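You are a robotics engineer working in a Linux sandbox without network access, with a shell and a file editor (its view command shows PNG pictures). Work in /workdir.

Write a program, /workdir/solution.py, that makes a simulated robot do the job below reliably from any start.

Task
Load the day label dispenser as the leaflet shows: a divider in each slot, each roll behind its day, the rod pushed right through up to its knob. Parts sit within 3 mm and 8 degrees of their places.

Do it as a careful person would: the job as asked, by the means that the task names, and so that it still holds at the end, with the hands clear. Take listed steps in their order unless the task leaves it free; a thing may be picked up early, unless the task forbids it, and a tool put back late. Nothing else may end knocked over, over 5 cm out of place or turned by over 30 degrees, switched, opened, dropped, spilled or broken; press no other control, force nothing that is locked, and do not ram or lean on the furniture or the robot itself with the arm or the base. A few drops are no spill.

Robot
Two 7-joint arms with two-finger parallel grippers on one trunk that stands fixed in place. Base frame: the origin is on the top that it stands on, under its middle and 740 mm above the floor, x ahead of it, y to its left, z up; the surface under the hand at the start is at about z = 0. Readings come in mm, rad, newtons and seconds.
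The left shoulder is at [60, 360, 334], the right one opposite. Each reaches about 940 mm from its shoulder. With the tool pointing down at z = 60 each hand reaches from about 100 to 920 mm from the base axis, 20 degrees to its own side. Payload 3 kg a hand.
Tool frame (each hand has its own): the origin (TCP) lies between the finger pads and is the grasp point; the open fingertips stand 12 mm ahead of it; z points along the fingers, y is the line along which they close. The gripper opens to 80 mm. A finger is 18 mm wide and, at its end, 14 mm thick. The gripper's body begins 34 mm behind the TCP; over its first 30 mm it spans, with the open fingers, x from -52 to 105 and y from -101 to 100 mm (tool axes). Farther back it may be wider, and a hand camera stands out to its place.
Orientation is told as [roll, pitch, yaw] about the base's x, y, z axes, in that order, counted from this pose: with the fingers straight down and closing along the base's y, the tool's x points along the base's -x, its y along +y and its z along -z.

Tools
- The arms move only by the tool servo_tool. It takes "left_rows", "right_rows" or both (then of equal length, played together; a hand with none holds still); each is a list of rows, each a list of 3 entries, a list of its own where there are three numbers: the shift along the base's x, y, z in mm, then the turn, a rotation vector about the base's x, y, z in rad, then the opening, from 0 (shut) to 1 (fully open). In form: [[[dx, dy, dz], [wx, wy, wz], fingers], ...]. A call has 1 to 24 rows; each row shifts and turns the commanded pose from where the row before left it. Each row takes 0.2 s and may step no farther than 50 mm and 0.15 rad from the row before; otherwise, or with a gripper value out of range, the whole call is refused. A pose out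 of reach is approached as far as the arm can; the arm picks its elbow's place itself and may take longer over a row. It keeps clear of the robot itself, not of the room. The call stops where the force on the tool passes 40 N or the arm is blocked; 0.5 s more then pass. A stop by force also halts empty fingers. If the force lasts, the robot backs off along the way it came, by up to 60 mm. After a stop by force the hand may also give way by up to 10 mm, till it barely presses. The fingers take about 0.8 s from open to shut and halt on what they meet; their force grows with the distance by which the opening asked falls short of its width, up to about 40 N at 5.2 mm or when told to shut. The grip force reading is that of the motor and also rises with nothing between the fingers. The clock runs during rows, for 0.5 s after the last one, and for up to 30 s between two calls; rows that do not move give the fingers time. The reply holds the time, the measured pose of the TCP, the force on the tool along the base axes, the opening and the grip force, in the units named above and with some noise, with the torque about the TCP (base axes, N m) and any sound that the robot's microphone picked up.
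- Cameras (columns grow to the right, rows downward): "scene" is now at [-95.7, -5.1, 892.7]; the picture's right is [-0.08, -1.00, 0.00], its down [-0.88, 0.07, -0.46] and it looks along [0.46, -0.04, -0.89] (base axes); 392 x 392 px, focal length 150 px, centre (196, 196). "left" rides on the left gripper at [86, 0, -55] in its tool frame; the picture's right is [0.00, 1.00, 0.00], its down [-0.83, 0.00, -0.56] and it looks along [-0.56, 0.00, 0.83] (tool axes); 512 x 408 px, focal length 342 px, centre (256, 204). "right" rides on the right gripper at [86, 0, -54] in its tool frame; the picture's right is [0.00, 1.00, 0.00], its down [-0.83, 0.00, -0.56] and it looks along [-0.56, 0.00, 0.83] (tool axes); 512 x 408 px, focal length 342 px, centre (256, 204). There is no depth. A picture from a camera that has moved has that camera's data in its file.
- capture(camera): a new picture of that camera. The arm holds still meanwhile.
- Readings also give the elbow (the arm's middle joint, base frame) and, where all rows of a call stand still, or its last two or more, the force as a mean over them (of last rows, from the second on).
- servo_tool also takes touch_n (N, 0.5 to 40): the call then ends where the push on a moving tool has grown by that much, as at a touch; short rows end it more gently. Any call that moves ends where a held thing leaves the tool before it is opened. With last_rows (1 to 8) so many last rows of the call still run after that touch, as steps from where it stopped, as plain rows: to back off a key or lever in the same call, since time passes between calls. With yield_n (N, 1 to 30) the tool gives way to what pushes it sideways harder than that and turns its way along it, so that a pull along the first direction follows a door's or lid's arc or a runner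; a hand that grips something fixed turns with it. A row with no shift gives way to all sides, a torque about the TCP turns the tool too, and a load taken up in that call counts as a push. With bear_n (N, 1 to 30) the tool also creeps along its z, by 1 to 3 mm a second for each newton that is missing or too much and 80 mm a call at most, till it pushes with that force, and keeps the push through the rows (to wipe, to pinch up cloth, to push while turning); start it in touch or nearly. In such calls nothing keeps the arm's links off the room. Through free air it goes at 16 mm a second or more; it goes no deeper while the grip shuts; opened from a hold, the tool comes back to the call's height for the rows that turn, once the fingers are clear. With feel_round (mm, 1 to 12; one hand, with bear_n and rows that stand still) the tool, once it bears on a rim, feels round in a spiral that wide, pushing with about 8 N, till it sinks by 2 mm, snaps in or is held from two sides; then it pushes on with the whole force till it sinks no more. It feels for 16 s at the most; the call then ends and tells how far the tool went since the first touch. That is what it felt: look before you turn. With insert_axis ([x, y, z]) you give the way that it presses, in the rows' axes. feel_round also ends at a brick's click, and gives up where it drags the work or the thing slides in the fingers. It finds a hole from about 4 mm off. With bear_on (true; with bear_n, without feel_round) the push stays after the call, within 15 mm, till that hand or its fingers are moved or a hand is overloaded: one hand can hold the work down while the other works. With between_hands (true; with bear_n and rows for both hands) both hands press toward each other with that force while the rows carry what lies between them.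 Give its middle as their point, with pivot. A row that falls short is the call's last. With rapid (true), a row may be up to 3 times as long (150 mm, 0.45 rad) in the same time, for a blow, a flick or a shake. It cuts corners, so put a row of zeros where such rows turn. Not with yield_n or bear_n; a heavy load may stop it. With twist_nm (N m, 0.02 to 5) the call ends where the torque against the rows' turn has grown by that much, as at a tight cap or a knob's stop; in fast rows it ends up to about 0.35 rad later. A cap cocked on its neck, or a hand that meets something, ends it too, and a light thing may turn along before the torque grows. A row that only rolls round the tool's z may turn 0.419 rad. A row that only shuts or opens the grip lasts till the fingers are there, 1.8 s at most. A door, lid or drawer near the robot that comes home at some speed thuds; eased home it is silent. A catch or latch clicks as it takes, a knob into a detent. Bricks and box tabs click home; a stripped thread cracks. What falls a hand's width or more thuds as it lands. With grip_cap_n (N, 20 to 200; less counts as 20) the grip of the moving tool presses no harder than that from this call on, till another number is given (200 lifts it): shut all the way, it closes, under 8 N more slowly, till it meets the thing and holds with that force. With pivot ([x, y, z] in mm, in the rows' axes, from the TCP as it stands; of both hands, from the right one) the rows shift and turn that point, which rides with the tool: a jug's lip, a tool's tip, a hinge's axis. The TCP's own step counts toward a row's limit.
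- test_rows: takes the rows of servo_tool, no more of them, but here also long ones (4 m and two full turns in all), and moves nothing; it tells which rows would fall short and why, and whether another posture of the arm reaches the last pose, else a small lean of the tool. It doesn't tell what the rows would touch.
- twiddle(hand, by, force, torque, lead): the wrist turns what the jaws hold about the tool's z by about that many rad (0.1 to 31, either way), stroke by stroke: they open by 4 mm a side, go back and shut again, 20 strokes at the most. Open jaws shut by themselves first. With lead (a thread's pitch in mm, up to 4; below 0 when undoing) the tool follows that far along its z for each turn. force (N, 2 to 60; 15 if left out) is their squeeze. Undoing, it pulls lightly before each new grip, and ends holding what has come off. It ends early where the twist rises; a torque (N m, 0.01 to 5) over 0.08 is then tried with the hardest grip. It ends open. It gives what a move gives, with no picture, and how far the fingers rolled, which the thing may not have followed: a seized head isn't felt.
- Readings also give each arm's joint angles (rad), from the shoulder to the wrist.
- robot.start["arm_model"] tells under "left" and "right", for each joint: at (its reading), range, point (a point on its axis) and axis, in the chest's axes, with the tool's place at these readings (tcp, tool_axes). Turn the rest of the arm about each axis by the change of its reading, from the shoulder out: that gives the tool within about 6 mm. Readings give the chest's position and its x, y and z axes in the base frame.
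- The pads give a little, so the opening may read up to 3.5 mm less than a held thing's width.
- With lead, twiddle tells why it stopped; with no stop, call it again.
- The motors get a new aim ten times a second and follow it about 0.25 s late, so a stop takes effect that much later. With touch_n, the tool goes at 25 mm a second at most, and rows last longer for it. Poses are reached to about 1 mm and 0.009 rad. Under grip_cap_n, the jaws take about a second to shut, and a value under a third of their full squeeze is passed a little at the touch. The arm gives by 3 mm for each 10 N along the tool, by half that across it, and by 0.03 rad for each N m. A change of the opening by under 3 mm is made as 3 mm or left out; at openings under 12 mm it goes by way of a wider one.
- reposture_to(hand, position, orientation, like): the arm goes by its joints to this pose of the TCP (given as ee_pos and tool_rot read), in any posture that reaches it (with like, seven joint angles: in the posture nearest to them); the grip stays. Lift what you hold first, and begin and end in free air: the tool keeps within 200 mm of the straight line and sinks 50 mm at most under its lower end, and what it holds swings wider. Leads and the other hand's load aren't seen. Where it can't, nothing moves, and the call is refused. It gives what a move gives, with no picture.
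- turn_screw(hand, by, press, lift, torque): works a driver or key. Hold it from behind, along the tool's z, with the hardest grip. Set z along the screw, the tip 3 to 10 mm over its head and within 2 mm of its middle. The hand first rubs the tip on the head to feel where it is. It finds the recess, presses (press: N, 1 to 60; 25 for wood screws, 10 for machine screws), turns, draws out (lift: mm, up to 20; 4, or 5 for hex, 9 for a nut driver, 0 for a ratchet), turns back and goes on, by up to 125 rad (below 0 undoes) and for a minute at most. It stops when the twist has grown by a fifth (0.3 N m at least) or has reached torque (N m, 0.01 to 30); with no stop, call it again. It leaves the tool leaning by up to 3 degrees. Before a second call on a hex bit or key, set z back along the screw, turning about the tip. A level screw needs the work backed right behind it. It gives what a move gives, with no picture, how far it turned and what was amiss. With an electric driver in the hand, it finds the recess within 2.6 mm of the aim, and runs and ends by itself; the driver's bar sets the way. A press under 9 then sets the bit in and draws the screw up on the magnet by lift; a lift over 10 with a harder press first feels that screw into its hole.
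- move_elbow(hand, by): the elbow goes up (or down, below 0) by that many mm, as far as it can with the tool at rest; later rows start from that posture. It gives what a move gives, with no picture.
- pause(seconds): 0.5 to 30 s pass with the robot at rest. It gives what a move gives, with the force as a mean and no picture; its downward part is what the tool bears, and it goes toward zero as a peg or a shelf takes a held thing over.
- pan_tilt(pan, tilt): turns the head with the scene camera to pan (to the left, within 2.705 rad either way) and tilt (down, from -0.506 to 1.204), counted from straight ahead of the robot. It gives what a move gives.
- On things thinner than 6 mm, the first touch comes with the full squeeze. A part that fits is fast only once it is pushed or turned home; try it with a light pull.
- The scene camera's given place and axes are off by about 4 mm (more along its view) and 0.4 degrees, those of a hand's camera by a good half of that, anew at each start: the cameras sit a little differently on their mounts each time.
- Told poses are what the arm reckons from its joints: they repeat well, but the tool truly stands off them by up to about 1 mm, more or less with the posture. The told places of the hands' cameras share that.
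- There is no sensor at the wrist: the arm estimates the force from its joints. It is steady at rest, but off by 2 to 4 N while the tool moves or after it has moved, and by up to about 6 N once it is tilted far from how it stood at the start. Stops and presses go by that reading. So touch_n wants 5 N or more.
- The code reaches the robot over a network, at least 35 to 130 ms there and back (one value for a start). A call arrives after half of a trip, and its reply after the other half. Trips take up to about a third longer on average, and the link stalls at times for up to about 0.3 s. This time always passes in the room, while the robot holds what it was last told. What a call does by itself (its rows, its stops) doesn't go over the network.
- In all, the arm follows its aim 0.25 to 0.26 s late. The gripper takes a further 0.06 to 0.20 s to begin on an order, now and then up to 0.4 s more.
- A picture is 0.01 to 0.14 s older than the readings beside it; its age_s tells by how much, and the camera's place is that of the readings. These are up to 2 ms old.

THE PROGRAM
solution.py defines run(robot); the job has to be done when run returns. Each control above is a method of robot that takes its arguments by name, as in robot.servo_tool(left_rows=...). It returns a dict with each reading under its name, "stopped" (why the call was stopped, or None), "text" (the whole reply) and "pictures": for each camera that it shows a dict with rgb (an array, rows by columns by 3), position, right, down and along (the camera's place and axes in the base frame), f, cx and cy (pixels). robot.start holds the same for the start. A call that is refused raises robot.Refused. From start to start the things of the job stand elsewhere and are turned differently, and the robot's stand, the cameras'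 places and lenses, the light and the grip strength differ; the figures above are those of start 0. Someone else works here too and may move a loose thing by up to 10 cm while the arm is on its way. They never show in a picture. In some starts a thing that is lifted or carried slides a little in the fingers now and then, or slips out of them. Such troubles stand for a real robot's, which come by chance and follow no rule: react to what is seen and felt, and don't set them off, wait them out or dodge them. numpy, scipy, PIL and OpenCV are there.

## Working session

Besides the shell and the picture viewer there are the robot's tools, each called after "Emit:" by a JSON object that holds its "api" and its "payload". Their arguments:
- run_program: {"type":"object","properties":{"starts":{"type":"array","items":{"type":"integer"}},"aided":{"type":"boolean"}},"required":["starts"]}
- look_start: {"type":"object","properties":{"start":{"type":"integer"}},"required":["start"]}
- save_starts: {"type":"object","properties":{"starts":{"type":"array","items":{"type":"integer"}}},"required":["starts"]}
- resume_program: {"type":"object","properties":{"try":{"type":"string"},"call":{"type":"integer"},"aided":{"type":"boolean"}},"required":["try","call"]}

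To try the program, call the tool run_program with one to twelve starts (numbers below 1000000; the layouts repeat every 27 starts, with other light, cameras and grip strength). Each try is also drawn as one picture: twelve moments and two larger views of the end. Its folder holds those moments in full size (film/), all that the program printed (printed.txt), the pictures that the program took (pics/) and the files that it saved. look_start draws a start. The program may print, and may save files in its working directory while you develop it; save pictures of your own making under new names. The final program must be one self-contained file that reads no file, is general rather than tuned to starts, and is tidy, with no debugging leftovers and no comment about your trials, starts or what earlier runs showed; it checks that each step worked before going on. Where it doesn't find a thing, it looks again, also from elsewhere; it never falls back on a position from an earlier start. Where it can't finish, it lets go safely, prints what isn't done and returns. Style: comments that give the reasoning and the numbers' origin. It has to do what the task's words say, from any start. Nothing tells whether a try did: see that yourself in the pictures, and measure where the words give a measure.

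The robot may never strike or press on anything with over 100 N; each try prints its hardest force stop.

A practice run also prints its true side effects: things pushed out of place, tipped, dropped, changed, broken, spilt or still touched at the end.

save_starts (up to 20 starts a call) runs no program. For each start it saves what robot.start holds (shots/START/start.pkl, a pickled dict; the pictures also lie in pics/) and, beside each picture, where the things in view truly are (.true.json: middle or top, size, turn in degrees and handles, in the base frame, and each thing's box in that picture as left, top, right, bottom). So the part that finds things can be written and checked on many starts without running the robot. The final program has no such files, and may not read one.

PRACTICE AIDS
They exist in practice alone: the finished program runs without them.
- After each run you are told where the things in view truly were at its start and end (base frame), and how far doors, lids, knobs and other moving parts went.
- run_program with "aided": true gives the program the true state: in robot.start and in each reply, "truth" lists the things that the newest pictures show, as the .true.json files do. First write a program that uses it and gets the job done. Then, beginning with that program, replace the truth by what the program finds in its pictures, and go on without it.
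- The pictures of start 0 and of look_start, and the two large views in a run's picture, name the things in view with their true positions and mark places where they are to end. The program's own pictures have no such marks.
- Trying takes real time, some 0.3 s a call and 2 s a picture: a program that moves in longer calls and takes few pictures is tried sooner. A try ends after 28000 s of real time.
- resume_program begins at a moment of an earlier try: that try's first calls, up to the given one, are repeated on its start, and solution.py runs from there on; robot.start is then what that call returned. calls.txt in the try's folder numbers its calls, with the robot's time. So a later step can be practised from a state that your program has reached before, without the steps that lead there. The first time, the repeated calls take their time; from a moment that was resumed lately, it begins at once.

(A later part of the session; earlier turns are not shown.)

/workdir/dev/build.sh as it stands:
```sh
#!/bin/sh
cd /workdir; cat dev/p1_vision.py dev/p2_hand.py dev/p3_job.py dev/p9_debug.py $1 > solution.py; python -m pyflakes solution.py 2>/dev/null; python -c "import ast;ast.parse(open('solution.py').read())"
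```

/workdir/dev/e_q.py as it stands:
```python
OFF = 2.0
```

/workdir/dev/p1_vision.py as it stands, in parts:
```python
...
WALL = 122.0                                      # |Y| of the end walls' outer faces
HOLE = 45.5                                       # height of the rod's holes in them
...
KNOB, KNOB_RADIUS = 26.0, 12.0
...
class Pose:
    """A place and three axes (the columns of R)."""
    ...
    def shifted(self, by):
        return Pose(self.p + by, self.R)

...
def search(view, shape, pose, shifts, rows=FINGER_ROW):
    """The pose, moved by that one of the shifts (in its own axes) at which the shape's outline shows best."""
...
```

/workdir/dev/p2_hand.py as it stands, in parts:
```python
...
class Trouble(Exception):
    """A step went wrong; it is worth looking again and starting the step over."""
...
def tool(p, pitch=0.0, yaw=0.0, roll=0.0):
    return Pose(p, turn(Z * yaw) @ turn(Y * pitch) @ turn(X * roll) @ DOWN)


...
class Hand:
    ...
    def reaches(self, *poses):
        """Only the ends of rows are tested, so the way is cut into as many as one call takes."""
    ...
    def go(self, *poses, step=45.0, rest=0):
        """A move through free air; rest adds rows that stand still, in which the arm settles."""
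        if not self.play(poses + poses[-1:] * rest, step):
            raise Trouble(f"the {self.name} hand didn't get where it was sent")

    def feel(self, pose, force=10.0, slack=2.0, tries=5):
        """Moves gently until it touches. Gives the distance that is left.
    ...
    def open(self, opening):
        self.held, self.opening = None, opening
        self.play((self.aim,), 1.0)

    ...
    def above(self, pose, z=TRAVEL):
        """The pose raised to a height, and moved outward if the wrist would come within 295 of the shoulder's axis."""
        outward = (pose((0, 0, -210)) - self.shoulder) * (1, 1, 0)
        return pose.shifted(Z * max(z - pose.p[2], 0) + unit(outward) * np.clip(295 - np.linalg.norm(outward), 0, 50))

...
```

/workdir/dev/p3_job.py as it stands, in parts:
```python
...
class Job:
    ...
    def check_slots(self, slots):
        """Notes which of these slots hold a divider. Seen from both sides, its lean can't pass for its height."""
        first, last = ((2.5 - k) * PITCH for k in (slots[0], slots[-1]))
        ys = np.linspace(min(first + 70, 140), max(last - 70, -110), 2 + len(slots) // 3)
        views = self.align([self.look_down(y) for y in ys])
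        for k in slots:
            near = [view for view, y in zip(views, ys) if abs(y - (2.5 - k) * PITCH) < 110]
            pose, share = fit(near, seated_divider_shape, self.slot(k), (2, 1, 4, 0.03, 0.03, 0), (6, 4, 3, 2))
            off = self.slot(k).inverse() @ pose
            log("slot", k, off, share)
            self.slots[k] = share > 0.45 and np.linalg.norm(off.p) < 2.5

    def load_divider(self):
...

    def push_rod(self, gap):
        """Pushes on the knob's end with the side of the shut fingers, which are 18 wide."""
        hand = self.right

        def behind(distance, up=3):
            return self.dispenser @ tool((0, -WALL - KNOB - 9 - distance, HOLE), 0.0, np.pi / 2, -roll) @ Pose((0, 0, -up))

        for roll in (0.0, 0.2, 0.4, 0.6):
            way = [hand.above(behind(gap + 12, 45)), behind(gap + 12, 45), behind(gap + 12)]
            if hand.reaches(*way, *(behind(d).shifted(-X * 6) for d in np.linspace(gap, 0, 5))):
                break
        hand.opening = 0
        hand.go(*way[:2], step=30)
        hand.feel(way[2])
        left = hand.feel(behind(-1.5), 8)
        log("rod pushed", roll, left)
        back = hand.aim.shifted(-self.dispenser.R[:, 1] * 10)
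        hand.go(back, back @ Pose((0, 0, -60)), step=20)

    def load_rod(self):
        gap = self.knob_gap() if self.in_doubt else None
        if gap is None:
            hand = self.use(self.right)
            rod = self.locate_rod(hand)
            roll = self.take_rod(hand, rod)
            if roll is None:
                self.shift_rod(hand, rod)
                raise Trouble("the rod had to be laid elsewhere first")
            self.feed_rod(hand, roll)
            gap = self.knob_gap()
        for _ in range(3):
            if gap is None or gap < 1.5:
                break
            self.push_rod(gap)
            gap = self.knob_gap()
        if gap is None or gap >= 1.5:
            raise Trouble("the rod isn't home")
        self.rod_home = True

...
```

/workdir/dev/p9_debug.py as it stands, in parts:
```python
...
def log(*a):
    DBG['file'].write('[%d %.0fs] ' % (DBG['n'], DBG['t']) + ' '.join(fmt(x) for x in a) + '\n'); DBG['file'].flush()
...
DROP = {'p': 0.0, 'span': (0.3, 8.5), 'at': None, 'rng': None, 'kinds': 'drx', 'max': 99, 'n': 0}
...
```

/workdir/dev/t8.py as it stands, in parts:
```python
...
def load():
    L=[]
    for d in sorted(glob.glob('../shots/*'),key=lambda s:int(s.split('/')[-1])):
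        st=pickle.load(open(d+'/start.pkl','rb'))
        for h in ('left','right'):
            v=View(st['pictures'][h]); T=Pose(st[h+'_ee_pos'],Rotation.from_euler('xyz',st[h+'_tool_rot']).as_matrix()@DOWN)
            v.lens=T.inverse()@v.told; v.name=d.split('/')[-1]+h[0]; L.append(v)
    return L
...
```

```bash
cd /workdir; grep -v "\] dispenser\|TRUE roll divider\|TRUE day" runs/022_start17/log.txt | cut -c1-270
```

```text
[18 449s] rod guess <[ 465.53 -468.95   18.  ] [ -0.  -0. -90.]> 7.70
[23 452s] rod <[ 466.22 -470.23   18.86] [  0.27  -0.28 -90.16]> 7.73 0.70
[25 452s]    test right hand would fall short: row 16, 17, 18, 19 (row 16: joint 4 at its end (1 is at the shoulder); short by 51.0 mm and 0.0 rad; another posture of t
[26 452s] rod plan <[   0. -172.    0.] [-127.28  127.28   -0.  ]> 0.20
[28 458s] felt 1.21
[34 470s]    arms [ 393.  -118.1  206.8] [227.2 248.1 591.8] [0.429 0.421 0.4   1.904 0.513 1.147 0.375] [ 266.9 -390.4   46.3] [ 128.  -195.1  607. ] [-1.492 -0.469  1.799  3.033  1.285  0.588 -2.283]
[37 472s]    arms [287.3 -87.4 210.6] [ 85.  291.1 651.9] [ 0.569 -0.037  0.564  2.562  0.726  0.309  0.185] [ 266.9 -390.3   46.3] [ 127.1 -195.   607. ] [-1.492 -0.469  1.799  3.033  1.285  0.588 -2.283]
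[37 472s] held rod <[ 0.2  -0.03  0.98] [ 0.98 -0.   -0.2 ]> <[-0.84  1.78 -1.21] [-0.28 -0.   -0.04]> 0.77
[41 475s]    arms [ 395.8 -116.1  204.8] [228.1 249.1 590.9] [0.422 0.422 0.4   1.909 0.515 1.14  0.368] [ 270.7 -391.    45.8] [ 130.9 -196.1  607. ] [-1.517 -0.469  1.808  3.021  1.279  0.593 -2.293]
[44 477s]    arms [287.3 -86.8 209.8] [ 85.  291.1 652. ] [ 0.567 -0.037  0.565  2.564  0.733  0.307  0.178] [ 270.5 -390.8   45.8] [ 130.9 -196.1  607. ] [-1.515 -0.469  1.806  3.023  1.279  0.593 -2.293]
[44 477s] held rod <[ 0.59 -0.03  2.94] [ 0.98 -0.   -0.2 ]> <[-0.08  0.43  0.46] [-0.01 -0.    0.02]> 0.80
[47 480s] rod in 1.63 0.02
[50 490s] rod fed 2.08
[57 499s] knob [98.8199 98.7936] -0.09 -235.71 41.09
[58 499s]    test right hand would fall short: row 9, 10, 11, 12, 13, 14, 15 (row 9: the arm would meet the robot's body; short by 25.0 mm and 0.0 rad; another posture 
[59 499s]    test right hand would fall short: row 8, 9, 10, 11, 12, 13, 14, 15, 16, 17 (row 8: the arm would meet the robot's body; short by 7.0 mm and 0.087 rad; anot
[60 499s]    test right hand would fall short: row 7, 8, 9, 10, 11, 12, 13, 14, 15, 16, 17 (row 7: joint 4 at its end (1 is at the shoulder); short by 8.0 mm and 0.105 
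[61 499s]    test right hand would fall short: row 7, 8, 9, 10, 11, 12, 13, 14, 15, 16, 17, 18 (row 7: joint 4 at its end (1 is at the shoulder); short by 11.0 mm and 0
[62 503s] TROUBLE the right hand didn't get where it was sent
[66 507s] knob [99.0501 99.0761] -0.39 -236.47 40.96
[67 507s]    test right hand would fall short: row 9, 10, 11, 12, 13, 14, 15 (row 9: joint 4 at its end (1 is at the shoulder); short by 22.0 mm and 0.0 rad; another po
[68 507s]    test right hand would fall short: row 8, 9, 10, 11, 12, 13, 14, 15, 16, 17 (row 8: the arm would meet the robot's body; short by 7.0 mm and 0.087 rad; anot
[69 507s]    test right hand would fall short: row 7, 8, 9, 10, 11, 12, 13, 14, 15, 16, 17 (row 7: joint 4 at its end (1 is at the shoulder); short by 9.0 mm and 0.105 
[70 507s]    test right hand would fall short: row 7, 8, 9, 10, 11, 12, 13, 14, 15, 16, 17, 18 (row 7: joint 4 at its end (1 is at the shoulder); short by 10.0 mm and 0
[71 511s] TROUBLE the right hand didn't get where it was sent
[72 513s] TROUBLE the right hand didn't get where it was sent
[76 516s] knob [99.2822 98.8485] -0.26 -236.32 40.88
[77 516s]    test right hand would fall short: row 9, 10, 11, 12, 13, 14, 15 (row 9: the arm would meet the robot's body; short by 24.0 mm and 0.0 rad; another posture 
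[78 516s]    test right hand would fall short: row 8, 9, 10, 11, 12, 13, 14, 15, 16, 17 (row 8: the arm would meet the robot's body; short by 7.0 mm and 0.087 rad; anot
[79 516s]    test right hand would fall short: row 7, 8, 9, 10, 11, 12, 13, 14, 15, 16, 17 (row 7: joint 4 at its end (1 is at the shoulder); short by 9.0 mm and 0.122 
[80 516s]    test right hand would fall short: row 7, 8, 9, 10, 11, 12, 13, 14, 15, 16, 17, 18 (row 7: the arm would meet the robot's body; short by 11.0 mm and 0.157 r
[81 520s] TROUBLE the right hand didn't get where it was sent
[85 525s] knob [99.0524 98.9952] -0.33 -236.09 40.85
[86 525s]    test right hand would fall short: row 9, 10, 11, 12, 13, 14, 15 (row 9: joint 4 at its end (1 is at the shoulder); short by 22.0 mm and 0.0 rad; another po
[87 525s]    test right hand would fall short: row 8, 9, 10, 11, 12, 13, 14, 15, 16, 17 (row 8: the arm would meet the robot's body; short by 7.0 mm and 0.087 rad; anot
[88 525s]    test right hand would fall short: row 7, 8, 9, 10, 11, 12, 13, 14, 15, 16, 17 (row 7: joint 4 at its end (1 is at the shoulder); short by 8.0 mm and 0.105 
[89 525s]    test right hand would fall short: row 7, 8, 9, 10, 11, 12, 13, 14, 15, 16, 17, 18 (row 7: joint 4 at its end (1 is at the shoulder); short by 10.0 mm and 0
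[90 529s] TROUBLE the right hand didn't get where it was sent
[91 530s] TROUBLE the right hand didn't get where it was sent
[92 533s]   TRUE monday label roll [-2.3 99.1 45. ] 0.00 36
[92 533s]   TRUE tuesday label roll [-0.1 67.6 45. ] 0.00 36
[92 533s]   TRUE wednesday label roll [ 2.4 35.1 45. ] 0.00 19
[92 533s]   TRUE thursday label roll [ 1.3  0.7 45. ] 0.00 18
[92 533s]   TRUE friday label roll [  1.8 -32.3  45. ] 0.00 20
[92 533s]   TRUE saturday label roll [  2.1 -64.3  45. ] 180.00 19
[92 533s]   TRUE sunday label roll [  2.  -98.5  45. ] 0.00 24
[92 533s]   TRUE dispenser rod [   0.2 -107.3   45. ] 0.00 23
```

```bash
cd /workdir; python - <<'E'
p='dev/p3_job.py'; s=open(p).read()
old=s[s.index("    def push_rod("):s.index("    def load_rod(")]
new='''    def push_rod(self, gap):
        """Pushes on the knob's end with the side of the shut fingers, which are 18 wide."""
        hand = self.right

        def behind(distance, back=0.0):
            return self.dispenser @ tool((0, -WALL - KNOB - 9 - distance, HOLE), 0.0, np.pi / 2, roll) @ Pose(-Z * back)

        for roll in (0.0, 0.2, 0.4, 0.6, 0.8):
            way = [hand.above(behind(gap + 12, 45)), behind(gap + 12, 45), behind(gap + 12)]
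            if hand.reaches(*way, *(behind(distance).shifted(-X * 6) for distance in np.linspace(gap + 12, 0, 5))):
                break
        else:
            raise Trouble("the knob is out of reach")
        hand.opening = 0
        hand.go(*way[:2], step=30)
        if hand.feel(way[2]) < 5:
            left = hand.feel(behind(-2), 8)  # less than it takes to slide the dispenser
            log("rod pushed", roll, left)
        back = hand.aim.shifted(-self.dispenser.R[:, 1] * 10)
        hand.go(back, back @ Pose(-Z * 60), step=20)

'''
s=s.replace(old,new)
open(p,'w').write(s)
E
sh dev/build.sh dev/e_q.py
```

```text
(no output)
```

Emit:
{"api": "run_program", "payload": {"starts": [13,19,8,11], "aided": true}}

```text
start 13: the program ran to its end; ended at 545 s after 467 calls; force stops 0; side effects: none; picture: runs/023_start13/film.png
truly, at the start (base frame, mm): day label dispenser middle [330.0, -93.0, 33.0], turned -109.0 degrees; monday label roll middle [336.0, 202.0, 31.0], turned -91.0 degrees; tuesday label roll middle [211.0, 193.0, 31.0], turned -91.0 degrees; wednesday label roll middle [213.0, 309.0, 31.0], turned -91.0 degrees; thursday label roll middle [335.0, 140.0, 31.0], turned -91.0 degrees; friday label roll middle [212.0, 251.0, 31.0], turned -91.0 degrees; saturday label roll middle [338.0, 264.0, 31.0], turned -91.0 degrees; sunday label roll middle [210.0, 135.0, 31.0], turned -91.0 degrees; roll divider middle [232.0, -295.0, 36.0], turned -90.0 degrees; roll divider middle [232.0, -345.0, 36.0], turned -90.0 degrees; roll divider middle [347.0, -395.0, 36.0], turned -90.0 degrees; dispenser rod middle [327.0, -470.0, 18.0], turned 180.0 degrees; day label leaflet middle [597.0, -90.0, 133.0], turned -90.0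 degrees; black divider tray middle [327.0, -395.0, 10.0], turned -90.0 degrees
truly, at the end (base frame, mm): day label dispenser middle [330.0, -93.0, 33.0], turned -109.0 degrees; monday label roll middle [372.0, -3.0, 45.0], turned -109.0 degrees; tuesday label roll middle [359.0, -33.0, 45.0], turned -109.0 degrees; wednesday label roll middle [349.0, -65.0, 45.0], turned -109.0 degrees; thursday label roll middle [338.0, -96.0, 45.0], turned -109.0 degrees; friday label roll middle [327.0, -127.0, 45.0], turned -109.0 degrees; saturday label roll middle [315.0, -158.0, 45.0], turned -109.0 degrees; sunday label roll middle [306.0, -189.0, 45.0], turned -109.0 degrees; roll divider middle [332.0, -112.0, 37.0], turned -109.0 degrees; roll divider middle [344.0, -81.0, 37.0], turned -109.0 degrees; roll divider middle [311.0, -174.0, 37.0], turned -109.0 degrees; roll divider middle [322.0, -143.0, 37.0], turned -109.0 degrees; dispenser rod middle [336.0, -103.0, 44.0], turned -109.0 degrees; black divider tray middle [327.0, -395.0, 10.0], turned -90.0 degrees; white roll tray middle [307.0, 220.0, 6.0], turned -91.0 degrees
The dispenser is loaded.

start 19: the program ran to its end; ended at 638 s after 523 calls; force stops 0; side effects: none; picture: runs/023_start19/film.png
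truly, at the start (base frame, mm): day label dispenser middle [367.0, 11.0, 33.0], turned -101.0 degrees; monday label roll middle [357.0, 298.0, 31.0], turned -90.0 degrees; tuesday label roll middle [232.0, 286.0, 31.0], turned -90.0 degrees; wednesday label roll middle [232.0, 402.0, 31.0], turned -90.0 degrees; thursday label roll middle [357.0, 236.0, 31.0], turned -90.0 degrees; friday label roll middle [232.0, 344.0, 31.0], turned -90.0 degrees; saturday label roll middle [357.0, 360.0, 31.0], turned -90.0 degrees; sunday label roll middle [232.0, 228.0, 31.0], turned -90.0 degrees; roll divider middle [232.0, -245.0, 36.0], turned -90.0 degrees; roll divider middle [232.0, -295.0, 36.0], turned -90.0 degrees; dispenser rod middle [320.0, -413.0, 14.0], turned -164.0 degrees; day label leaflet middle [597.0, 10.0, 133.0], turned -90.0 degrees; white roll tray middle [327.0, 315.0, 6.0], turned -90.0 degrees; black divider tray middle [327.0, -295.0, 10.0], turned -90.0 degrees
truly, at the end (base frame, mm): day label dispenser middle [367.0, 11.0, 33.0], turned -101.0 degrees; monday label roll middle [396.0, 106.0, 45.0], turned -101.0 degrees; tuesday label roll middle [387.0, 74.0, 45.0], turned -102.0 degrees; wednesday label roll middle [383.0, 41.0, 45.0], turned -101.0 degrees; thursday label roll middle [377.0, 9.0, 45.0], turned -102.0 degrees; friday label roll middle [370.0, -23.0, 45.0], turned -101.0 degrees; saturday label roll middle [364.0, -56.0, 45.0], turned -100.0 degrees; sunday label roll middle [355.0, -88.0, 45.0], turned -101.0 degrees; roll divider middle [372.0, -7.0, 37.0], turned -102.0 degrees; roll divider middle [377.0, 26.0, 37.0], turned -102.0 degrees; roll divider middle [359.0, -71.0, 37.0], turned -102.0 degrees; roll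 divider middle [365.0, -39.0, 37.0], turned -102.0 degrees; dispenser rod middle [374.0, 3.0, 44.0], turned -101.0 degrees; white roll tray middle [327.0, 315.0, 6.0], turned -90.0 degrees; black divider tray middle [331.0, -299.0, 10.0], turned -82.0 degrees
Trouble: the fingers missed the part.
The dispenser is loaded.

start 8: the program ran to its end; ended at 598 s after 519 calls; force stops 0; side effects: none; picture: runs/023_start8/film.png
truly, at the start (base frame, mm): day label dispenser middle [306.0, -88.0, 33.0], turned -105.0 degrees; monday label roll middle [357.0, 198.0, 31.0], turned -90.0 degrees; tuesday label roll middle [232.0, 186.0, 31.0], turned -90.0 degrees; wednesday label roll middle [232.0, 302.0, 31.0], turned -90.0 degrees; thursday label roll middle [357.0, 136.0, 31.0], turned -90.0 degrees; friday label roll middle [232.0, 244.0, 31.0], turned -90.0 degrees; saturday label roll middle [357.0, 260.0, 31.0], turned -90.0 degrees; sunday label roll middle [232.0, 128.0, 31.0], turned -90.0 degrees; roll divider middle [232.0, -295.0, 36.0], turned -90.0 degrees; roll divider middle [232.0, -345.0, 36.0], turned -90.0 degrees; roll divider middle [232.0, -395.0, 36.0], turned -90.0 degrees; roll divider middle [347.0, -295.0, 36.0], turned -90.0 degrees; roll divider middle [347.0, -345.0, 36.0], turned -90.0 degrees; roll divider middle [347.0, -395.0, 36.0], turned -90.0 degrees; dispenser rod middle [243.0, -493.0, 17.0], turned -11.0 degrees; day label leaflet middle [597.0, -90.0, 133.0], turned -90.0 degrees
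truly, at the end (base frame, mm): day label dispenser middle [306.0, -88.0, 33.0], turned -105.0 degrees; monday label roll middle [342.0, 6.0, 45.0], turned -105.0 degrees; tuesday label roll middle [333.0, -27.0, 45.0], turned -106.0 degrees; wednesday label roll middle [322.0, -57.0, 45.0], turned -105.0 degrees; thursday label roll middle [316.0, -90.0, 45.0], turned -105.0 degrees; friday label roll middle [307.0, -122.0, 45.0], turned -105.0 degrees; saturday label roll middle [299.0, -154.0, 45.0], turned -105.0 degrees; sunday label roll middle [287.0, -185.0, 45.0], turned -105.0 degrees; roll divider middle [301.0, -137.0, 37.0], turned -105.0 degrees; roll divider middle [309.0, -106.0, 37.0], turned -105.0 degrees; roll divider middle [318.0, -74.0, 37.0], turned -105.0 degrees; roll divider middle [292.0, -169.0, 37.0], turned -105.0 degrees; dispenser rod middle [312.0, -96.0, 44.0], turned -105.0 degrees; black divider tray middle [327.0, -393.0, 10.0], turned -90.0 degrees; white roll tray middle [327.0, 215.0, 6.0], turned -90.0 degrees
The dispenser is loaded.

start 11: the program ran to its end; ended at 630 s after 521 calls; force stops 0; side effects: none; picture: runs/023_start11/film.png
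truly, at the start (base frame, mm): day label dispenser middle [369.0, 18.0, 33.0], turned -97.0 degrees; monday label roll middle [357.0, 298.0, 31.0], turned -90.0 degrees; tuesday label roll middle [232.0, 286.0, 31.0], turned -90.0 degrees; wednesday label roll middle [232.0, 402.0, 31.0], turned -90.0 degrees; thursday label roll middle [357.0, 236.0, 31.0], turned -90.0 degrees; friday label roll middle [232.0, 344.0, 31.0], turned -90.0 degrees; saturday label roll middle [357.0, 360.0, 31.0], turned -90.0 degrees; sunday label roll middle [232.0, 228.0, 31.0], turned -90.0 degrees; roll divider middle [232.0, -295.0, 36.0], turned -90.0 degrees; roll divider middle [347.0, -295.0, 36.0], turned -90.0 degrees; dispenser rod middle [327.0, -370.0, 18.0], turned 180.0 degrees; day label leaflet middle [597.0, 10.0, 133.0], turned -90.0 degrees; white roll tray middle [327.0, 315.0, 6.0], turned -90.0 degrees; black divider tray middle [327.0, -295.0, 10.0], turned -90.0 degrees
truly, at the end (base frame, mm): day label dispenser middle [369.0, 19.0, 33.0], turned -97.0 degrees; monday label roll middle [389.0, 116.0, 45.0], turned -96.0 degrees; tuesday label roll middle [388.0, 84.0, 45.0], turned -97.0 degrees; wednesday label roll middle [384.0, 50.0, 45.0], turned -97.0 degrees; thursday label roll middle [377.0, 19.0, 45.0], turned -97.0 degrees; friday label roll middle [375.0, -15.0, 45.0], turned -97.0 degrees; saturday label roll middle [372.0, -47.0, 45.0], turned -97.0 degrees; sunday label roll middle [367.0, -80.0, 45.0], turned -97.0 degrees; roll divider middle [367.0, -64.0, 37.0], turned -97.0 degrees; roll divider middle [380.0, 34.0, 37.0], turned -97.0 degrees; roll divider middle [376.0, 2.0, 37.0], turned -97.0 degrees; roll divider middle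 [371.0, -31.0, 37.0], turned -97.0 degrees; dispenser rod middle [377.0, 11.0, 44.0], turned -97.0 degrees; white roll tray middle [327.0, 315.0, 6.0], turned -90.0 degrees; black divider tray middle [327.0, -297.0, 10.0], turned -90.0 degrees
The dispenser is loaded.
```

```bash
cd /workdir; for s in 19; do grep -v "\] dispenser\|TRUE day" runs/023_start$s/log.txt | sed -n '/rod guess/,$p' | cut -c1-200 | head -70; done; for s in 13 8 11; do echo == $s; grep "TROUBLE\|TRUE\|knob\|rod \|slot" runs/023_start$s/log.txt | cut -c1-150; done
```

```text
[344 379s] rod guess <[ 453.   -372.47   18.  ] [  0.  -0. -74.]> 7.02
[349 382s] rod <[ 455.2  -373.79    9.04] [ -2.01   1.53 -74.24]> 7.38 0.72
[351 382s] rod plan <[   0. -172.    0.] [-127.28  127.28    0.  ]> 0.00
[353 388s]    ! ['stopped in row 7 (right hand): the force on the tool changed by as much as was asked; the '] [0.2, 2.3, 3.4] [289.2, -421.0, 24.8]
[354 390s]    ! ['stopped in row 2 (right hand): the force on the tool changed by as much as was asked; the '] [0.6, 2.1, 2.3] [289.3, -421.0, 24.8]
[354 390s] felt 8.73
[356 392s] TROUBLE the fingers missed the part
[364 399s] rod guess <[ 452.93 -372.48   18.  ] [  0.  -0. -74.]> 7.26
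[369 403s] rod <[ 454.98 -373.5     9.1 ] [ -1.95   1.48 -74.19]> 7.26 0.74
[370 403s]    test right hand would fall short: row 5, 6, 7 (row 5: joint 4 at its end (1 is at the shoulder); short by 22.0 mm and 0.0 rad; another posture of the arm r
[371 403s]    test right hand would fall short: row 13, 14, 15, 16 (row 13: the arm would meet the robot's body; short by 8.0 mm and 0.14 rad; another posture of the arm
[372 403s]    test right hand would fall short: row 6 (row 6: joint 4 at its end (1 is at the shoulder); short by 39.0 mm and 0.0 rad; another posture of the arm reaches
[373 403s]    test right hand would fall short: row 14, 15, 16 (row 14: the arm would meet the robot's body; short by 44.0 mm and 0.0 rad; another posture of the arm rea
[375 403s] rod plan <[   0. -200.   -0.] [ 122.98 -122.67    1.8 ]> 0.00
[377 409s] felt 0.54
[386 422s] held rod <[ 2.   -0.03 -0.14] [ 0.57 -0.   -0.04]> <[ 1.52  0.27 -2.01] [-0.7   0.   -0.21]> 0.88
[393 428s] held rod <[ 1.13 -0.04  1.93] [ 1.14 -0.   -0.08]> <[ 0.84 -0.06 -0.61] [-0.09  0.   -0.12]> 0.86
[396 431s] rod in 0.94 0.04
[399 442s] rod fed 0.67
[404 450s]    off right [-1.7  0.8 -1. ] [ 0.008 -0.002  0.   ]
[406 451s] knob [74.1703 74.09  ] 0.21 -210.50 42.31
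[410 462s] rod pushed 0.00 2.74
[416 470s] knob [0.4687 0.0977] 0.51 -136.51 45.49
[419 476s] bay 0 <[1.25 0.36 0.  ] [ 0.    0.   -0.05]> 0.88 2.62 True
[429 493s] bay 0 <[1.29 0.4  0.  ] [ 0.    0.   -0.01]> 0.85 2.50 True
[439 509s] bay 0 <[ 1.02 -0.    0.  ] [0.   0.   0.17]> 0.86 2.12 True
[441 511s] bay 1 <[-1.26  0.12  0.  ] [ 0.   0.  -0.5]> 0.76 -1.00 True
[443 512s] bay 2 <[ 0.95 -0.7   0.  ] [ 0.    0.   -0.41]> 0.64 2.50 True
[453 528s] bay 2 <[-1.94 -1.16  0.  ] [0.   0.   0.02]> 0.60 -2.25 True
[463 545s] bay 2 <[ 1.21 -0.36  0.  ] [ 0.    0.   -0.03]> 0.75 2.50 True
[465 546s] bay 3 <[1.26 0.24 0.  ] [0.   0.   0.02]> 0.67 2.50 True
[475 563s] bay 3 <[0.99 0.21 0.  ] [ 0.    0.   -0.43]> 0.80 1.88 True
[477 564s] bay 4 <[1.38 0.43 0.  ] [ 0.    0.   -0.08]> 0.83 2.62 True
[487 581s] bay 4 <[0.86 0.46 0.  ] [ 0.    0.   -0.03]> 0.84 1.75 True
[489 582s] bay 5 <[1.25 0.78 0.  ] [ 0.    0.   -0.33]> 0.75 2.50 True
[499 599s]    off left [ 0.   2.7 -1. ] [-0.001 -0.011 -0.006]
[499 599s] bay 5 <[ 0.88 -0.55  0.  ] [0.   0.   0.79]> 0.79 1.88 True
[501 600s] bay 6 <[1.02 1.6  0.  ] [ 0.    0.   -0.38]> 0.59 2.50 True
[511 617s] bay 6 <[ 1.57 -0.19  0.  ] [ 0.    0.   -0.08]> 0.59 2.50 True
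[521 634s] bay 6 <[-1.16 -0.14  0.  ] [0.   0.   0.32]> 0.61 -0.25 True
[523 638s]   TRUE monday label roll [ 1.4 98.8 45. ] 0.00 18
[523 638s]   TRUE tuesday label roll [-1.3 65.7 45. ] -1.00 36
[523 638s]   TRUE wednesday label roll [ 1.1 32.5 45. ] 0.00 22
[523 638s]   TRUE thursday label roll [ 1.3 -0.1 45. ] -1.00 18
[523 638s]   TRUE friday label roll [  0.5 -32.8  45. ] 0.00 18
[523 638s]   TRUE saturday label roll [  0.9 -66.3  45. ] 1.00 20
[523 638s]   TRUE sunday label roll [ -1.8 -99.5  45. ] 0.00 19
[523 638s]   TRUE roll divider [ -0.6 -16.7  37. ] -1.00 0
[523 638s]   TRUE roll divider [-1.9 16.6 37. ] -1.00 0
[523 638s]   TRUE roll divider [ -1.1 -82.   37. ] -1.00 0
[523 638s]   TRUE roll divider [-1.2 49.4 37. ] 0.00 0
[523 638s]   TRUE roll divider [ -1.3 -49.5  37. ] -1.00 0
[523 638s]   TRUE dispenser rod [-0.5 -6.5 44. ] 0.00 0
== 13
[32 37s] slot 0 <[ 0.53 -0.89  1.53] [-1.73  0.75 -0.  ]> 0.71
[58 65s] slot 1 <[ 0.23 -0.83  1.26] [-2.74  0.65 -0.  ]> 0.61
[83 94s] slot 2 <[-0.05 -0.94  1.41] [-2.71 -0.02  0.  ]> 0.54
[109 122s] slot 3 <[-0.43 -0.9   1.52] [-1.66  0.35 -0.  ]> 0.67
[136 149s] slot 4 <[-0.25 -0.41  1.4 ] [-1.2   0.41 -0.  ]> 0.70
[162 176s] slot 5 <[-0.42 -0.39  1.4 ] [-1.29  1.18  0.  ]> 0.65
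[336 356s] rod guess <[ 467.87 -468.83   18.  ] [ -0.  -0. -90.]> 8.11
[341 359s] rod <[ 467.87 -469.43   19.11] [  0.08  -0.07 -89.99]> 7.95 0.68
[346 359s] rod plan <[   0. -172.    0.] [ 127.28 -127.28   -0.  ]> 0.45
[358 382s] held rod <[-1.8  -0.    0.87] [-0.  0. -0.]> <[-1.9   0.27 -0.12] [-0.11  0.   -0.05]> 0.71
[365 389s] held rod <[ 0.43 -0.    0.9 ] [ 0.3  -0.   -0.14]> <[-0.11  0.   -0.42] [-0.06 -0.   -0.01]> 0.72
[368 391s] rod in 0.83 0.10
[371 402s] rod fed 1.75
[378 410s] knob [101.8592 101.5586] -0.86 -237.91 41.76
[384 422s] rod pushed 0.40 2.86
[390 429s] knob [0.5354 0.2455] 0.06 -136.57 45.05
[467 544s]   TRUE day label dispenser [-8.9  0.  33. ] 0.00 0
[467 544s]   TRUE monday label roll [ 1.5 98.8 45. ] 0.00 23
[467 544s]   TRUE tuesday label roll [-1.  66.2 45. ] 0.00 20
[467 544s]   TRUE wednesday label roll [-0.1 32.7 45. ] 0.00 18
[467 544s]   TRUE thursday label roll [-0.4 -0.2 45. ] 0.00 20
[467 544s]   TRUE friday label roll [ -0.7 -33.1  45. ] 0.00 20
[467 544s]   TRUE saturday label roll [ -1.9 -66.3  45. ] 0.00 20
[467 544s]   TRUE sunday label roll [ -0.3 -98.6  45. ] 0.00 19
[467 544s]   TRUE roll divider [ 0.7 48.8 37. ] 0.00 0
[467 544s]   TRUE roll divider [ -0.8 -17.3  37. ] 0.00 0
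[467 544s]   TRUE roll divider [ 0.4 15.9 37. ] 0.00 0
[467 544s]   TRUE roll divider [ -0.5 -82.8  37. ] 0.00 0
[467 544s]   TRUE roll divider [ -0.2 -49.9  37. ] 0.00 0
[467 544s]   TRUE roll divider [ 1.  81.7 37. ] 0.00 0
[467 544s]   TRUE dispenser rod [ 0.  -7.5 44. ] 0.00 23
== 8
[32 38s] slot 0 <[ 0.14 -0.74  1.59] [-1.55  0.95 -0.  ]> 0.65
[58 65s] slot 1 <[-0.31 -0.67  1.57] [-2.28  0.76  0.  ]> 0.57
[84 95s] slot 2 <[ 0.43 -0.32  1.51] [-1.32  1.14  0.  ]> 0.63
[110 122s] slot 3 <[-0.31 -1.05  1.4 ] [-2.67  0.26 -0.  ]> 0.61
[137 149s] slot 4 <[-0.22 -0.73  1.44] [-2.14  1.11  0.  ]> 0.67
[170 183s] slot 5 <[-0.38  0.14  1.44] [0.91 0.44 0.  ]> 0.64
[344 360s] rod guess <[ 105.19 -463.72   18.  ] [ 0.  0. 79.]> 6.14
[349 363s] rod <[ 103.18 -464.95   19.15] [ 0.36  0.29 79.34]> 6.69 0.76
[355 363s] rod plan <[  -0. -172.    0.] [-127.28 -127.28    0.  ]> 0.45
[373 388s] held rod <[ 0.9   0.   -0.43] [ 0. -0. -0.]> <[-0.08 -1.37 -0.28] [-0.12 -0.    0.29]> 0.82
[386 393s] held rod <[ 0.9  -0.01 -0.43] [ 0.6  -0.   -0.29]> <[-0.35 -0.81 -0.17] [ 0.1  -0.    0.06]> 0.82
[389 396s] rod in 0.42 0.19
[392 406s] rod fed 1.83
[399 414s] knob [98.7682 98.7212] -1.39 -234.64 41.49
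[406 427s] rod pushed 0.40 2.33
[412 434s] knob [0.2839 0.3023] -0.74 -136.73 45.01
[519 598s]   TRUE day label dispenser [-8.9 -0.  33. ] 0.00 0
[519 598s]   TRUE monday label roll [  1.5 100.1  45. ] 0.00 23
[519 598s]   TRUE tuesday label roll [ 1.4 65.9 45. ] -1.00 22
[519 598s]   TRUE wednesday label roll [-1.5 34.1 45. ] 0.00 36
[519 598s]   TRUE thursday label roll [ 1.3  0.7 45. ] 0.00 18
[519 598s]   TRUE friday label roll [  0.9 -32.6  45. ] 0.00 15
[519 598s]   TRUE saturday label roll [  1.4 -65.6  45. ] 0.00 18
[519 598s]   TRUE sunday label roll [ -2.1 -98.6  45. ] 0.00 17
[519 598s]   TRUE roll divider [ -1.  -48.6  37. ] 0.00 0
[519 598s]   TRUE roll divider [ -1.3 -16.6  37. ] 0.00 0
[519 598s]   TRUE roll divider [-0.9 16.6 37. ] 0.00 0
[519 598s]   TRUE roll divider [ -1.5 -81.9  37. ] 0.00 0
[519 598s]   TRUE roll divider [-0.1 83.1 37. ] 0.00 0
[519 598s]   TRUE roll divider [-0.5 49.9 37. ] 0.00 0
[519 598s]   TRUE dispenser rod [-1.  -6.2 44. ] 0.00 23
== 11
[32 39s] slot 0 <[ 0.64 -0.26  1.65] [-0.98  0.32  0.  ]> 0.70
[58 67s] slot 1 <[ 0.71 -0.8   1.69] [-2.72  0.91  0.  ]> 0.56
[92 104s] slot 2 <[-0.48 -0.83  1.69] [-2.89  0.33  0.  ]> 0.59
[119 132s] slot 3 <[-0.19  0.14  1.68] [-0.03  0.04 -0.  ]> 0.67
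[145 159s] slot 4 <[-0.16 -0.64  1.94] [-2.1   0.69 -0.  ]> 0.74
[171 185s] slot 5 <[-0.02  0.33  1.96] [ 0.83  0.17 -0.  ]> 0.73
[345 363s] rod guess <[ 467.28 -371.21   18.  ] [ -0.  -0. -90.]> 7.08
[350 366s] rod <[ 467.67 -372.73   20.09] [  0.48  -0.48 -90.18]> 8.04 0.64
[352 366s] rod plan <[   0. -172.    0.] [-127.28  127.28   -0.  ]> 0.00
[363 385s] held rod <[-0. -0.  1.] [0.33 0.   0.  ]> <[ 0.05 -0.54 -1.75] [-0.91  0.   -0.3 ]> 0.72
[370 391s] held rod <[-0.02 -0.01  2.  ] [0.67 0.   0.01]> <[-0.16 -0.29 -0.62] [-0.16  0.   -0.03]> 0.72
[373 394s] rod in 1.03 0.03
[376 404s] rod fed 0.85
[383 412s] knob [98.1923 98.5881] 1.05 -236.39 40.90
[388 425s] rod pushed 0.00 1.56
[394 433s] knob [0.3887 0.3464] 1.30 -136.61 45.01
[521 630s]   TRUE day label dispenser [-8.9  0.  33. ] 0.00 0
[521 630s]   TRUE monday label roll [-0.9 98.7 45. ] 1.00 20
[521 630s]   TRUE tuesday label roll [ 2.  66.8 45. ] 0.00 18
[521 630s]   TRUE wednesday label roll [ 2.2 32.6 45. ] 0.00 21
[521 630s]   TRUE thursday label roll [-1.  1. 45.] 0.00 36
[521 630s]   TRUE friday label roll [  1.2 -33.   45. ] 0.00 6
[521 630s]   TRUE saturday label roll [  2.1 -65.1  45. ] 0.00 41
[521 630s]   TRUE sunday label roll [  1.2 -98.5  45. ] 0.00 18
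[521 630s]   TRUE roll divider [ -0.8 -82.6  37. ] 0.00 0
[521 630s]   TRUE roll divider [ 0.1 49.5 37. ] 0.00 0
[521 630s]   TRUE roll divider [ 0.2 16.2 37. ] 0.00 0
[521 630s]   TRUE roll divider [  0.1 -16.   37. ] 0.00 0
[521 630s]   TRUE roll divider [ -0.8 -49.4  37. ] 0.00 0
[521 630s]   TRUE dispenser rod [ 0. -7. 44.] 0.00 0
```

```bash
cd /workdir; cat > dev/track.py <<'E'
import sys,glob,pickle
last=None
for f in sorted(glob.glob(sys.argv[1]+'/v*.pkl'),key=lambda f:int(f.split('/v')[-1][:-4])):
    T=pickle.load(open(f,'rb'))['truth'] or []
    now=[(t['centre'],t['yaw'],t['tilt']) for t in T if sys.argv[2] in t['name']]
    if now and now!=last: print(f.split('/')[-1],now); last=now
E
python dev/track.py runs/023_start19 black; grep -n "^\[\(37[5-9]\|38[0-6]\)" runs/023_start19/log.txt | cut -c1-200; cd dev; cat show.py; python show.py 2 ../runs/023_start19/v{367,369,404,406}.pkl
```

```text
v013.pkl [([327.0, -295.0, 10.0], -90.0, 0)]
v075.pkl [([327.0, -294.0, 10.0], -90.0, 0)]
v109.pkl [([327.0, -295.0, 10.0], -90.0, 0)]
v383.pkl [([331.0, -299.0, 10.0], -82.0, 0)]
143:[375 403s] rod plan <[   0. -200.   -0.] [ 122.98 -122.67    1.8 ]> 0.00
144:[377 409s] felt 0.54
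145:[383 420s] dispenser <[375.53   9.93  -1.37] [  0.     0.   -11.05]> 1.00
146:[386 422s] dispenser <[374.8   10.59  -1.19] [  0.     0.   -11.07]> 1.00
147:[386 422s] held rod <[ 2.   -0.03 -0.14] [ 0.57 -0.   -0.04]> <[ 1.52  0.27 -2.01] [-0.7   0.   -0.21]> 0.88
import sys,pickle,numpy as np
from dbg import sheet
ims=[]
for f in sys.argv[2:]:
    d=pickle.load(open(f,'rb')); ims.append(d['pic']['rgb'][::-1,::-1])
sheet(ims,int(sys.argv[1]))
```

View /tmp/a.png

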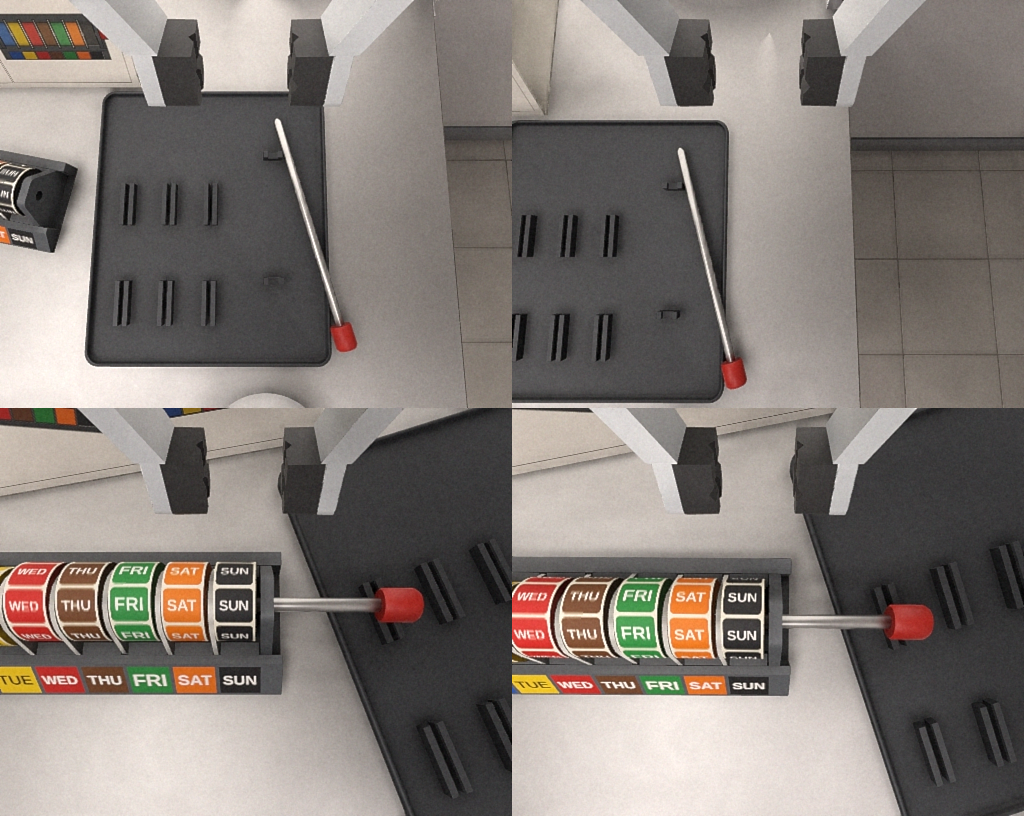

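```bash
cd /workdir; python - <<'E'
p='dev/p3_job.py'; s=open(p).read()
s=s.replace('''            self.slots[k] = share > 0.45 and np.linalg.norm(off.p) < 2.5
''','''            # Light against the dark dispenser, its top blurs outward and reads 1.5 high.
            self.slots[k] = share > 0.45 and np.linalg.norm(off.p - 1.5 * Z) < 2.0
''')
open(p,'w').write(s)
E
cat > dev/e_drop.py <<'E'
OFF = 3.0
DROP.update(p=0.3, span=(0.5, 6.5), kinds='rx', max=3)
E
cat > dev/sum.py <<'E'
import sys,re,glob
import numpy as np
for d in sys.argv[1:]:
    L=open(d+'/log.txt').read().split('\n')
    print('==',d)
    for l in L:
        if re.search(r'TROUBLE|INJECTED|Traceback|Error|hand over|rod shift|passed its limit| take \w+ (tread|end-on)',l): print(' ',l[:140])
    worst=[];rod=None
    for l in L:
        m=re.search(r'TRUE (.*?) \[(.*?)\] (\S+) (\S+)',l)
        if not m: continue
        p=np.array(m[2].split(),float); n=m[1]
        if 'label roll' in n: k='mon tue wed thu fri sat sun'.split().index(n[:3]); worst.append((n[:3],np.linalg.norm(p-(0,(3-k)*33,45))))
        elif 'divider' in n: worst.append(('div',np.linalg.norm([p[0],(p[1]%33)-16.5,p[2]-37])))
        elif 'rod' in n: worst.append(('rod',np.linalg.norm(p-(0,-7,44))))
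    print('  end',L[-2][:12],' '.join('%s %.1f'%w for w in worst))
E
sh dev/build.sh dev/e_drop.py
```

```text
(no output)
```

Emit:
{"api": "run_program", "payload": {"starts": [0,15,21], "aided": true}}

```text
start 0: the program ran to its end; ended at 722 s after 572 calls; force stops 0; side effects: none; picture: runs/024_start0/film.png
truly, at the start (base frame, mm): day label dispenser middle [375.0, -80.0, 33.0], turned -88.0 degrees; monday label roll middle [351.0, 199.0, 31.0], turned -90.0 degrees; tuesday label roll middle [226.0, 187.0, 31.0], turned -90.0 degrees; wednesday label roll middle [225.0, 303.0, 31.0], turned -90.0 degrees; thursday label roll middle [351.0, 137.0, 31.0], turned -90.0 degrees; friday label roll middle [226.0, 245.0, 31.0], turned -90.0 degrees; saturday label roll middle [351.0, 261.0, 31.0], turned -90.0 degrees; sunday label roll middle [226.0, 129.0, 31.0], turned -90.0 degrees; roll divider middle [232.0, -345.0, 36.0], turned -90.0 degrees; roll divider middle [232.0, -395.0, 36.0], turned -90.0 degrees; roll divider middle [347.0, -395.0, 36.0], turned -90.0 degrees; dispenser rod middle [327.0, -470.0, 18.0], turned 180.0 degrees; day label leaflet middle [597.0, -90.0, 133.0], turned -90.0 degrees; black divider tray middle [327.0, -395.0, 10.0], turned -90.0 degrees; white roll tray middle [321.0, 216.0, 6.0], turned -90.0 degrees
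truly, at the end (base frame, mm): day label dispenser middle [374.0, -80.0, 33.0], turned -88.0 degrees; monday label roll middle [380.0, 19.0, 45.0], turned -88.0 degrees; tuesday label roll middle [379.0, -14.0, 45.0], turned -88.0 degrees; wednesday label roll middle [381.0, -47.0, 45.0], turned -88.0 degrees; thursday label roll middle [384.0, -80.0, 45.0], turned -88.0 degrees; friday label roll middle [386.0, -113.0, 45.0], turned -88.0 degrees; saturday label roll middle [384.0, -147.0, 45.0], turned -88.0 degrees; sunday label roll middle [386.0, -178.0, 45.0], turned -88.0 degrees; roll divider middle [382.0, -64.0, 37.0], turned -88.0 degrees; roll divider middle [384.0, -97.0, 37.0], turned -88.0 degrees; roll divider middle [385.0, -163.0, 37.0], turned -88.0 degrees; roll divider middle [384.0, -130.0, 37.0], turned -89.0 degrees; dispenser rod middle [383.0, -87.0, 44.0], turned -88.0 degrees; black divider tray middle [327.0, -396.0, 10.0], turned -90.0 degrees; white roll tray middle [321.0, 216.0, 6.0], turned -90.0 degrees
Trouble: the part slipped out of the fingers.
Trouble: the part slipped out of the fingers.
Trouble: the part slipped out of the fingers.
The dispenser is loaded.

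start 15: the program ran to its end; ended at 613 s after 511 calls; force stops 0; side effects: none; picture: runs/024_start15/film.png
truly, at the start (base frame, mm): day label dispenser middle [349.0, -6.0, 33.0], turned -92.0 degrees; monday label roll middle [340.0, 301.0, 31.0], turned -92.0 degrees; tuesday label roll middle [215.0, 293.0, 31.0], turned -92.0 degrees; wednesday label roll middle [218.0, 409.0, 31.0], turned -92.0 degrees; thursday label roll middle [339.0, 239.0, 31.0], turned -92.0 degrees; friday label roll middle [217.0, 351.0, 31.0], turned -92.0 degrees; saturday label roll middle [342.0, 363.0, 31.0], turned -92.0 degrees; sunday label roll middle [214.0, 235.0, 31.0], turned -92.0 degrees; roll divider middle [232.0, -245.0, 36.0], turned -90.0 degrees; roll divider middle [232.0, -295.0, 36.0], turned -90.0 degrees; roll divider middle [347.0, -295.0, 36.0], turned -90.0 degrees; dispenser rod middle [327.0, -370.0, 18.0], turned 180.0 degrees; day label leaflet middle [597.0, 10.0, 133.0], turned -90.0 degrees; white roll tray middle [311.0, 319.0, 6.0], turned -92.0 degrees
truly, at the end (base frame, mm): day label dispenser middle [349.0, -6.0, 33.0], turned -92.0 degrees; monday label roll middle [363.0, 92.0, 45.0], turned -92.0 degrees; tuesday label roll middle [358.0, 59.0, 45.0], turned -92.0 degrees; wednesday label roll middle [359.0, 26.0, 45.0], turned -92.0 degrees; thursday label roll middle [357.0, -7.0, 45.0], turned -92.0 degrees; friday label roll middle [355.0, -39.0, 45.0], turned -92.0 degrees; saturday label roll middle [352.0, -72.0, 45.0], turned -92.0 degrees; sunday label roll middle [355.0, -105.0, 45.0], turned -92.0 degrees; roll divider middle [355.0, -56.0, 37.0], turned -92.0 degrees; roll divider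 middle [358.0, 10.0, 37.0], turned -92.0 degrees; roll divider middle [354.0, -89.0, 37.0], turned -92.0 degrees; roll divider middle [356.0, -23.0, 37.0], turned -92.0 degrees; dispenser rod middle [357.0, -14.0, 44.0], turned -93.0 degrees; white roll tray middle [311.0, 319.0, 6.0], turned -92.0 degrees; black divider tray middle [327.0, -294.0, 10.0], turned -90.0 degrees
The dispenser is loaded.

start 21: the program ran to its end; ended at 592 s after 520 calls; force stops 0; side effects: none; picture: runs/024_start21/film.png
truly, at the start (base frame, mm): day label dispenser middle [297.0, -88.0, 33.0], turned -84.0 degrees; monday label roll middle [357.0, 198.0, 31.0], turned -90.0 degrees; tuesday label roll middle [232.0, 186.0, 31.0], turned -90.0 degrees; wednesday label roll middle [232.0, 302.0, 31.0], turned -90.0 degrees; thursday label roll middle [357.0, 136.0, 31.0], turned -90.0 degrees; friday label roll middle [232.0, 244.0, 31.0], turned -90.0 degrees; saturday label roll middle [355.0, 274.0, 31.0], turned -91.0 degrees; sunday label roll middle [232.0, 128.0, 31.0], turned -90.0 degrees; roll divider middle [232.0, -345.0, 36.0], turned -90.0 degrees; dispenser rod middle [327.0, -470.0, 18.0], turned -180.0 degrees; day label leaflet middle [597.0, -90.0, 133.0], turned -90.0 degrees; black divider tray middle [327.0, -395.0, 10.0], turned -90.0 degrees; white roll tray middle [327.0, 215.0, 6.0], turned -90.0 degrees
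truly, at the end (base frame, mm): day label dispenser middle [297.0, -88.0, 33.0], turned -84.0 degrees; monday label roll middle [294.0, 11.0, 45.0], turned -84.0 degrees; tuesday label roll middle [300.0, -21.0, 45.0], turned -84.0 degrees; wednesday label roll middle [300.0, -55.0, 45.0], turned -84.0 degrees; thursday label roll middle [305.0, -87.0, 45.0], turned -84.0 degrees; friday label roll middle [309.0, -120.0, 45.0], turned -84.0 degrees; saturday label roll middle [310.0, -154.0, 45.0], turned -85.0 degrees; sunday label roll middle [316.0, -186.0, 45.0], turned -84.0 degrees; roll divider middle [304.0, -71.0, 37.0], turned -84.0 degrees; roll divider middle [307.0, -104.0, 37.0], turned -84.0 degrees; roll divider middle [313.0, -169.0, 37.0], turned -84.0 degrees; roll divider middle [310.0, -136.0, 37.0], turned -84.0 degrees; dispenser rod middle [306.0, -94.0, 44.0], turned -85.0 degrees; black divider tray middle [327.0, -394.0, 10.0], turned -90.0 degrees; white roll tray middle [327.0, 215.0, 6.0], turned -90.0 degrees
Trouble: the part slipped out of the fingers.
Trouble: the part slipped out of the fingers.
Trouble: the part slipped out of the fingers.
The dispenser is loaded.
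```

```bash
cd /workdir; python dev/sum.py runs/024_*
```

```text
== runs/024_start0
  [185 212s] INJECTED DROP at [362.8 200.3  71.8]
  [186 213s] TROUBLE the part slipped out of the fingers
  [305 339s] INJECTED DROP at [ 386.5 -113.6  114.3]
  [306 340s] TROUBLE the part slipped out of the fingers
  [324 359s] INJECTED DROP at [363.  261.9 107. ]
  [325 361s] TROUBLE the part slipped out of the fingers
  end [572 722s]   mon 0.7 tue 1.6 wed 0.9 thu 1.1 fri 1.9 sat 1.8 sun 0.7 div 0.9 div 0.8 div 0.9 div 1.1 div 1.1 rod 0.3
== runs/024_start15
  end [511 613s]   mon 1.8 tue 2.3 wed 0.7 thu 1.1 fri 1.8 sat 3.6 sun 0.7 div 1.2 div 0.5 div 1.3 div 1.0 div 1.3 div 0.2 rod 0.9
== runs/024_start21
  [248 254s] INJECTED DROP at [368.1 135.8 135.9]
  [249 255s] TROUBLE the part slipped out of the fingers
  [270 274s] INJECTED DROP at [306.  -87.1 126.9]
  [271 275s] TROUBLE the part slipped out of the fingers
  [315 319s] INJECTED DROP at [ 318.1 -110.8  134.3]
  [316 320s] TROUBLE the part slipped out of the fingers
  end [520 592s]   mon 1.5 tue 1.1 wed 2.5 thu 0.8 fri 0.3 sat 3.1 sun 0.4 div 0.4 div 0.8 div 1.5 div 0.7 div 1.1 rod 0.6
```

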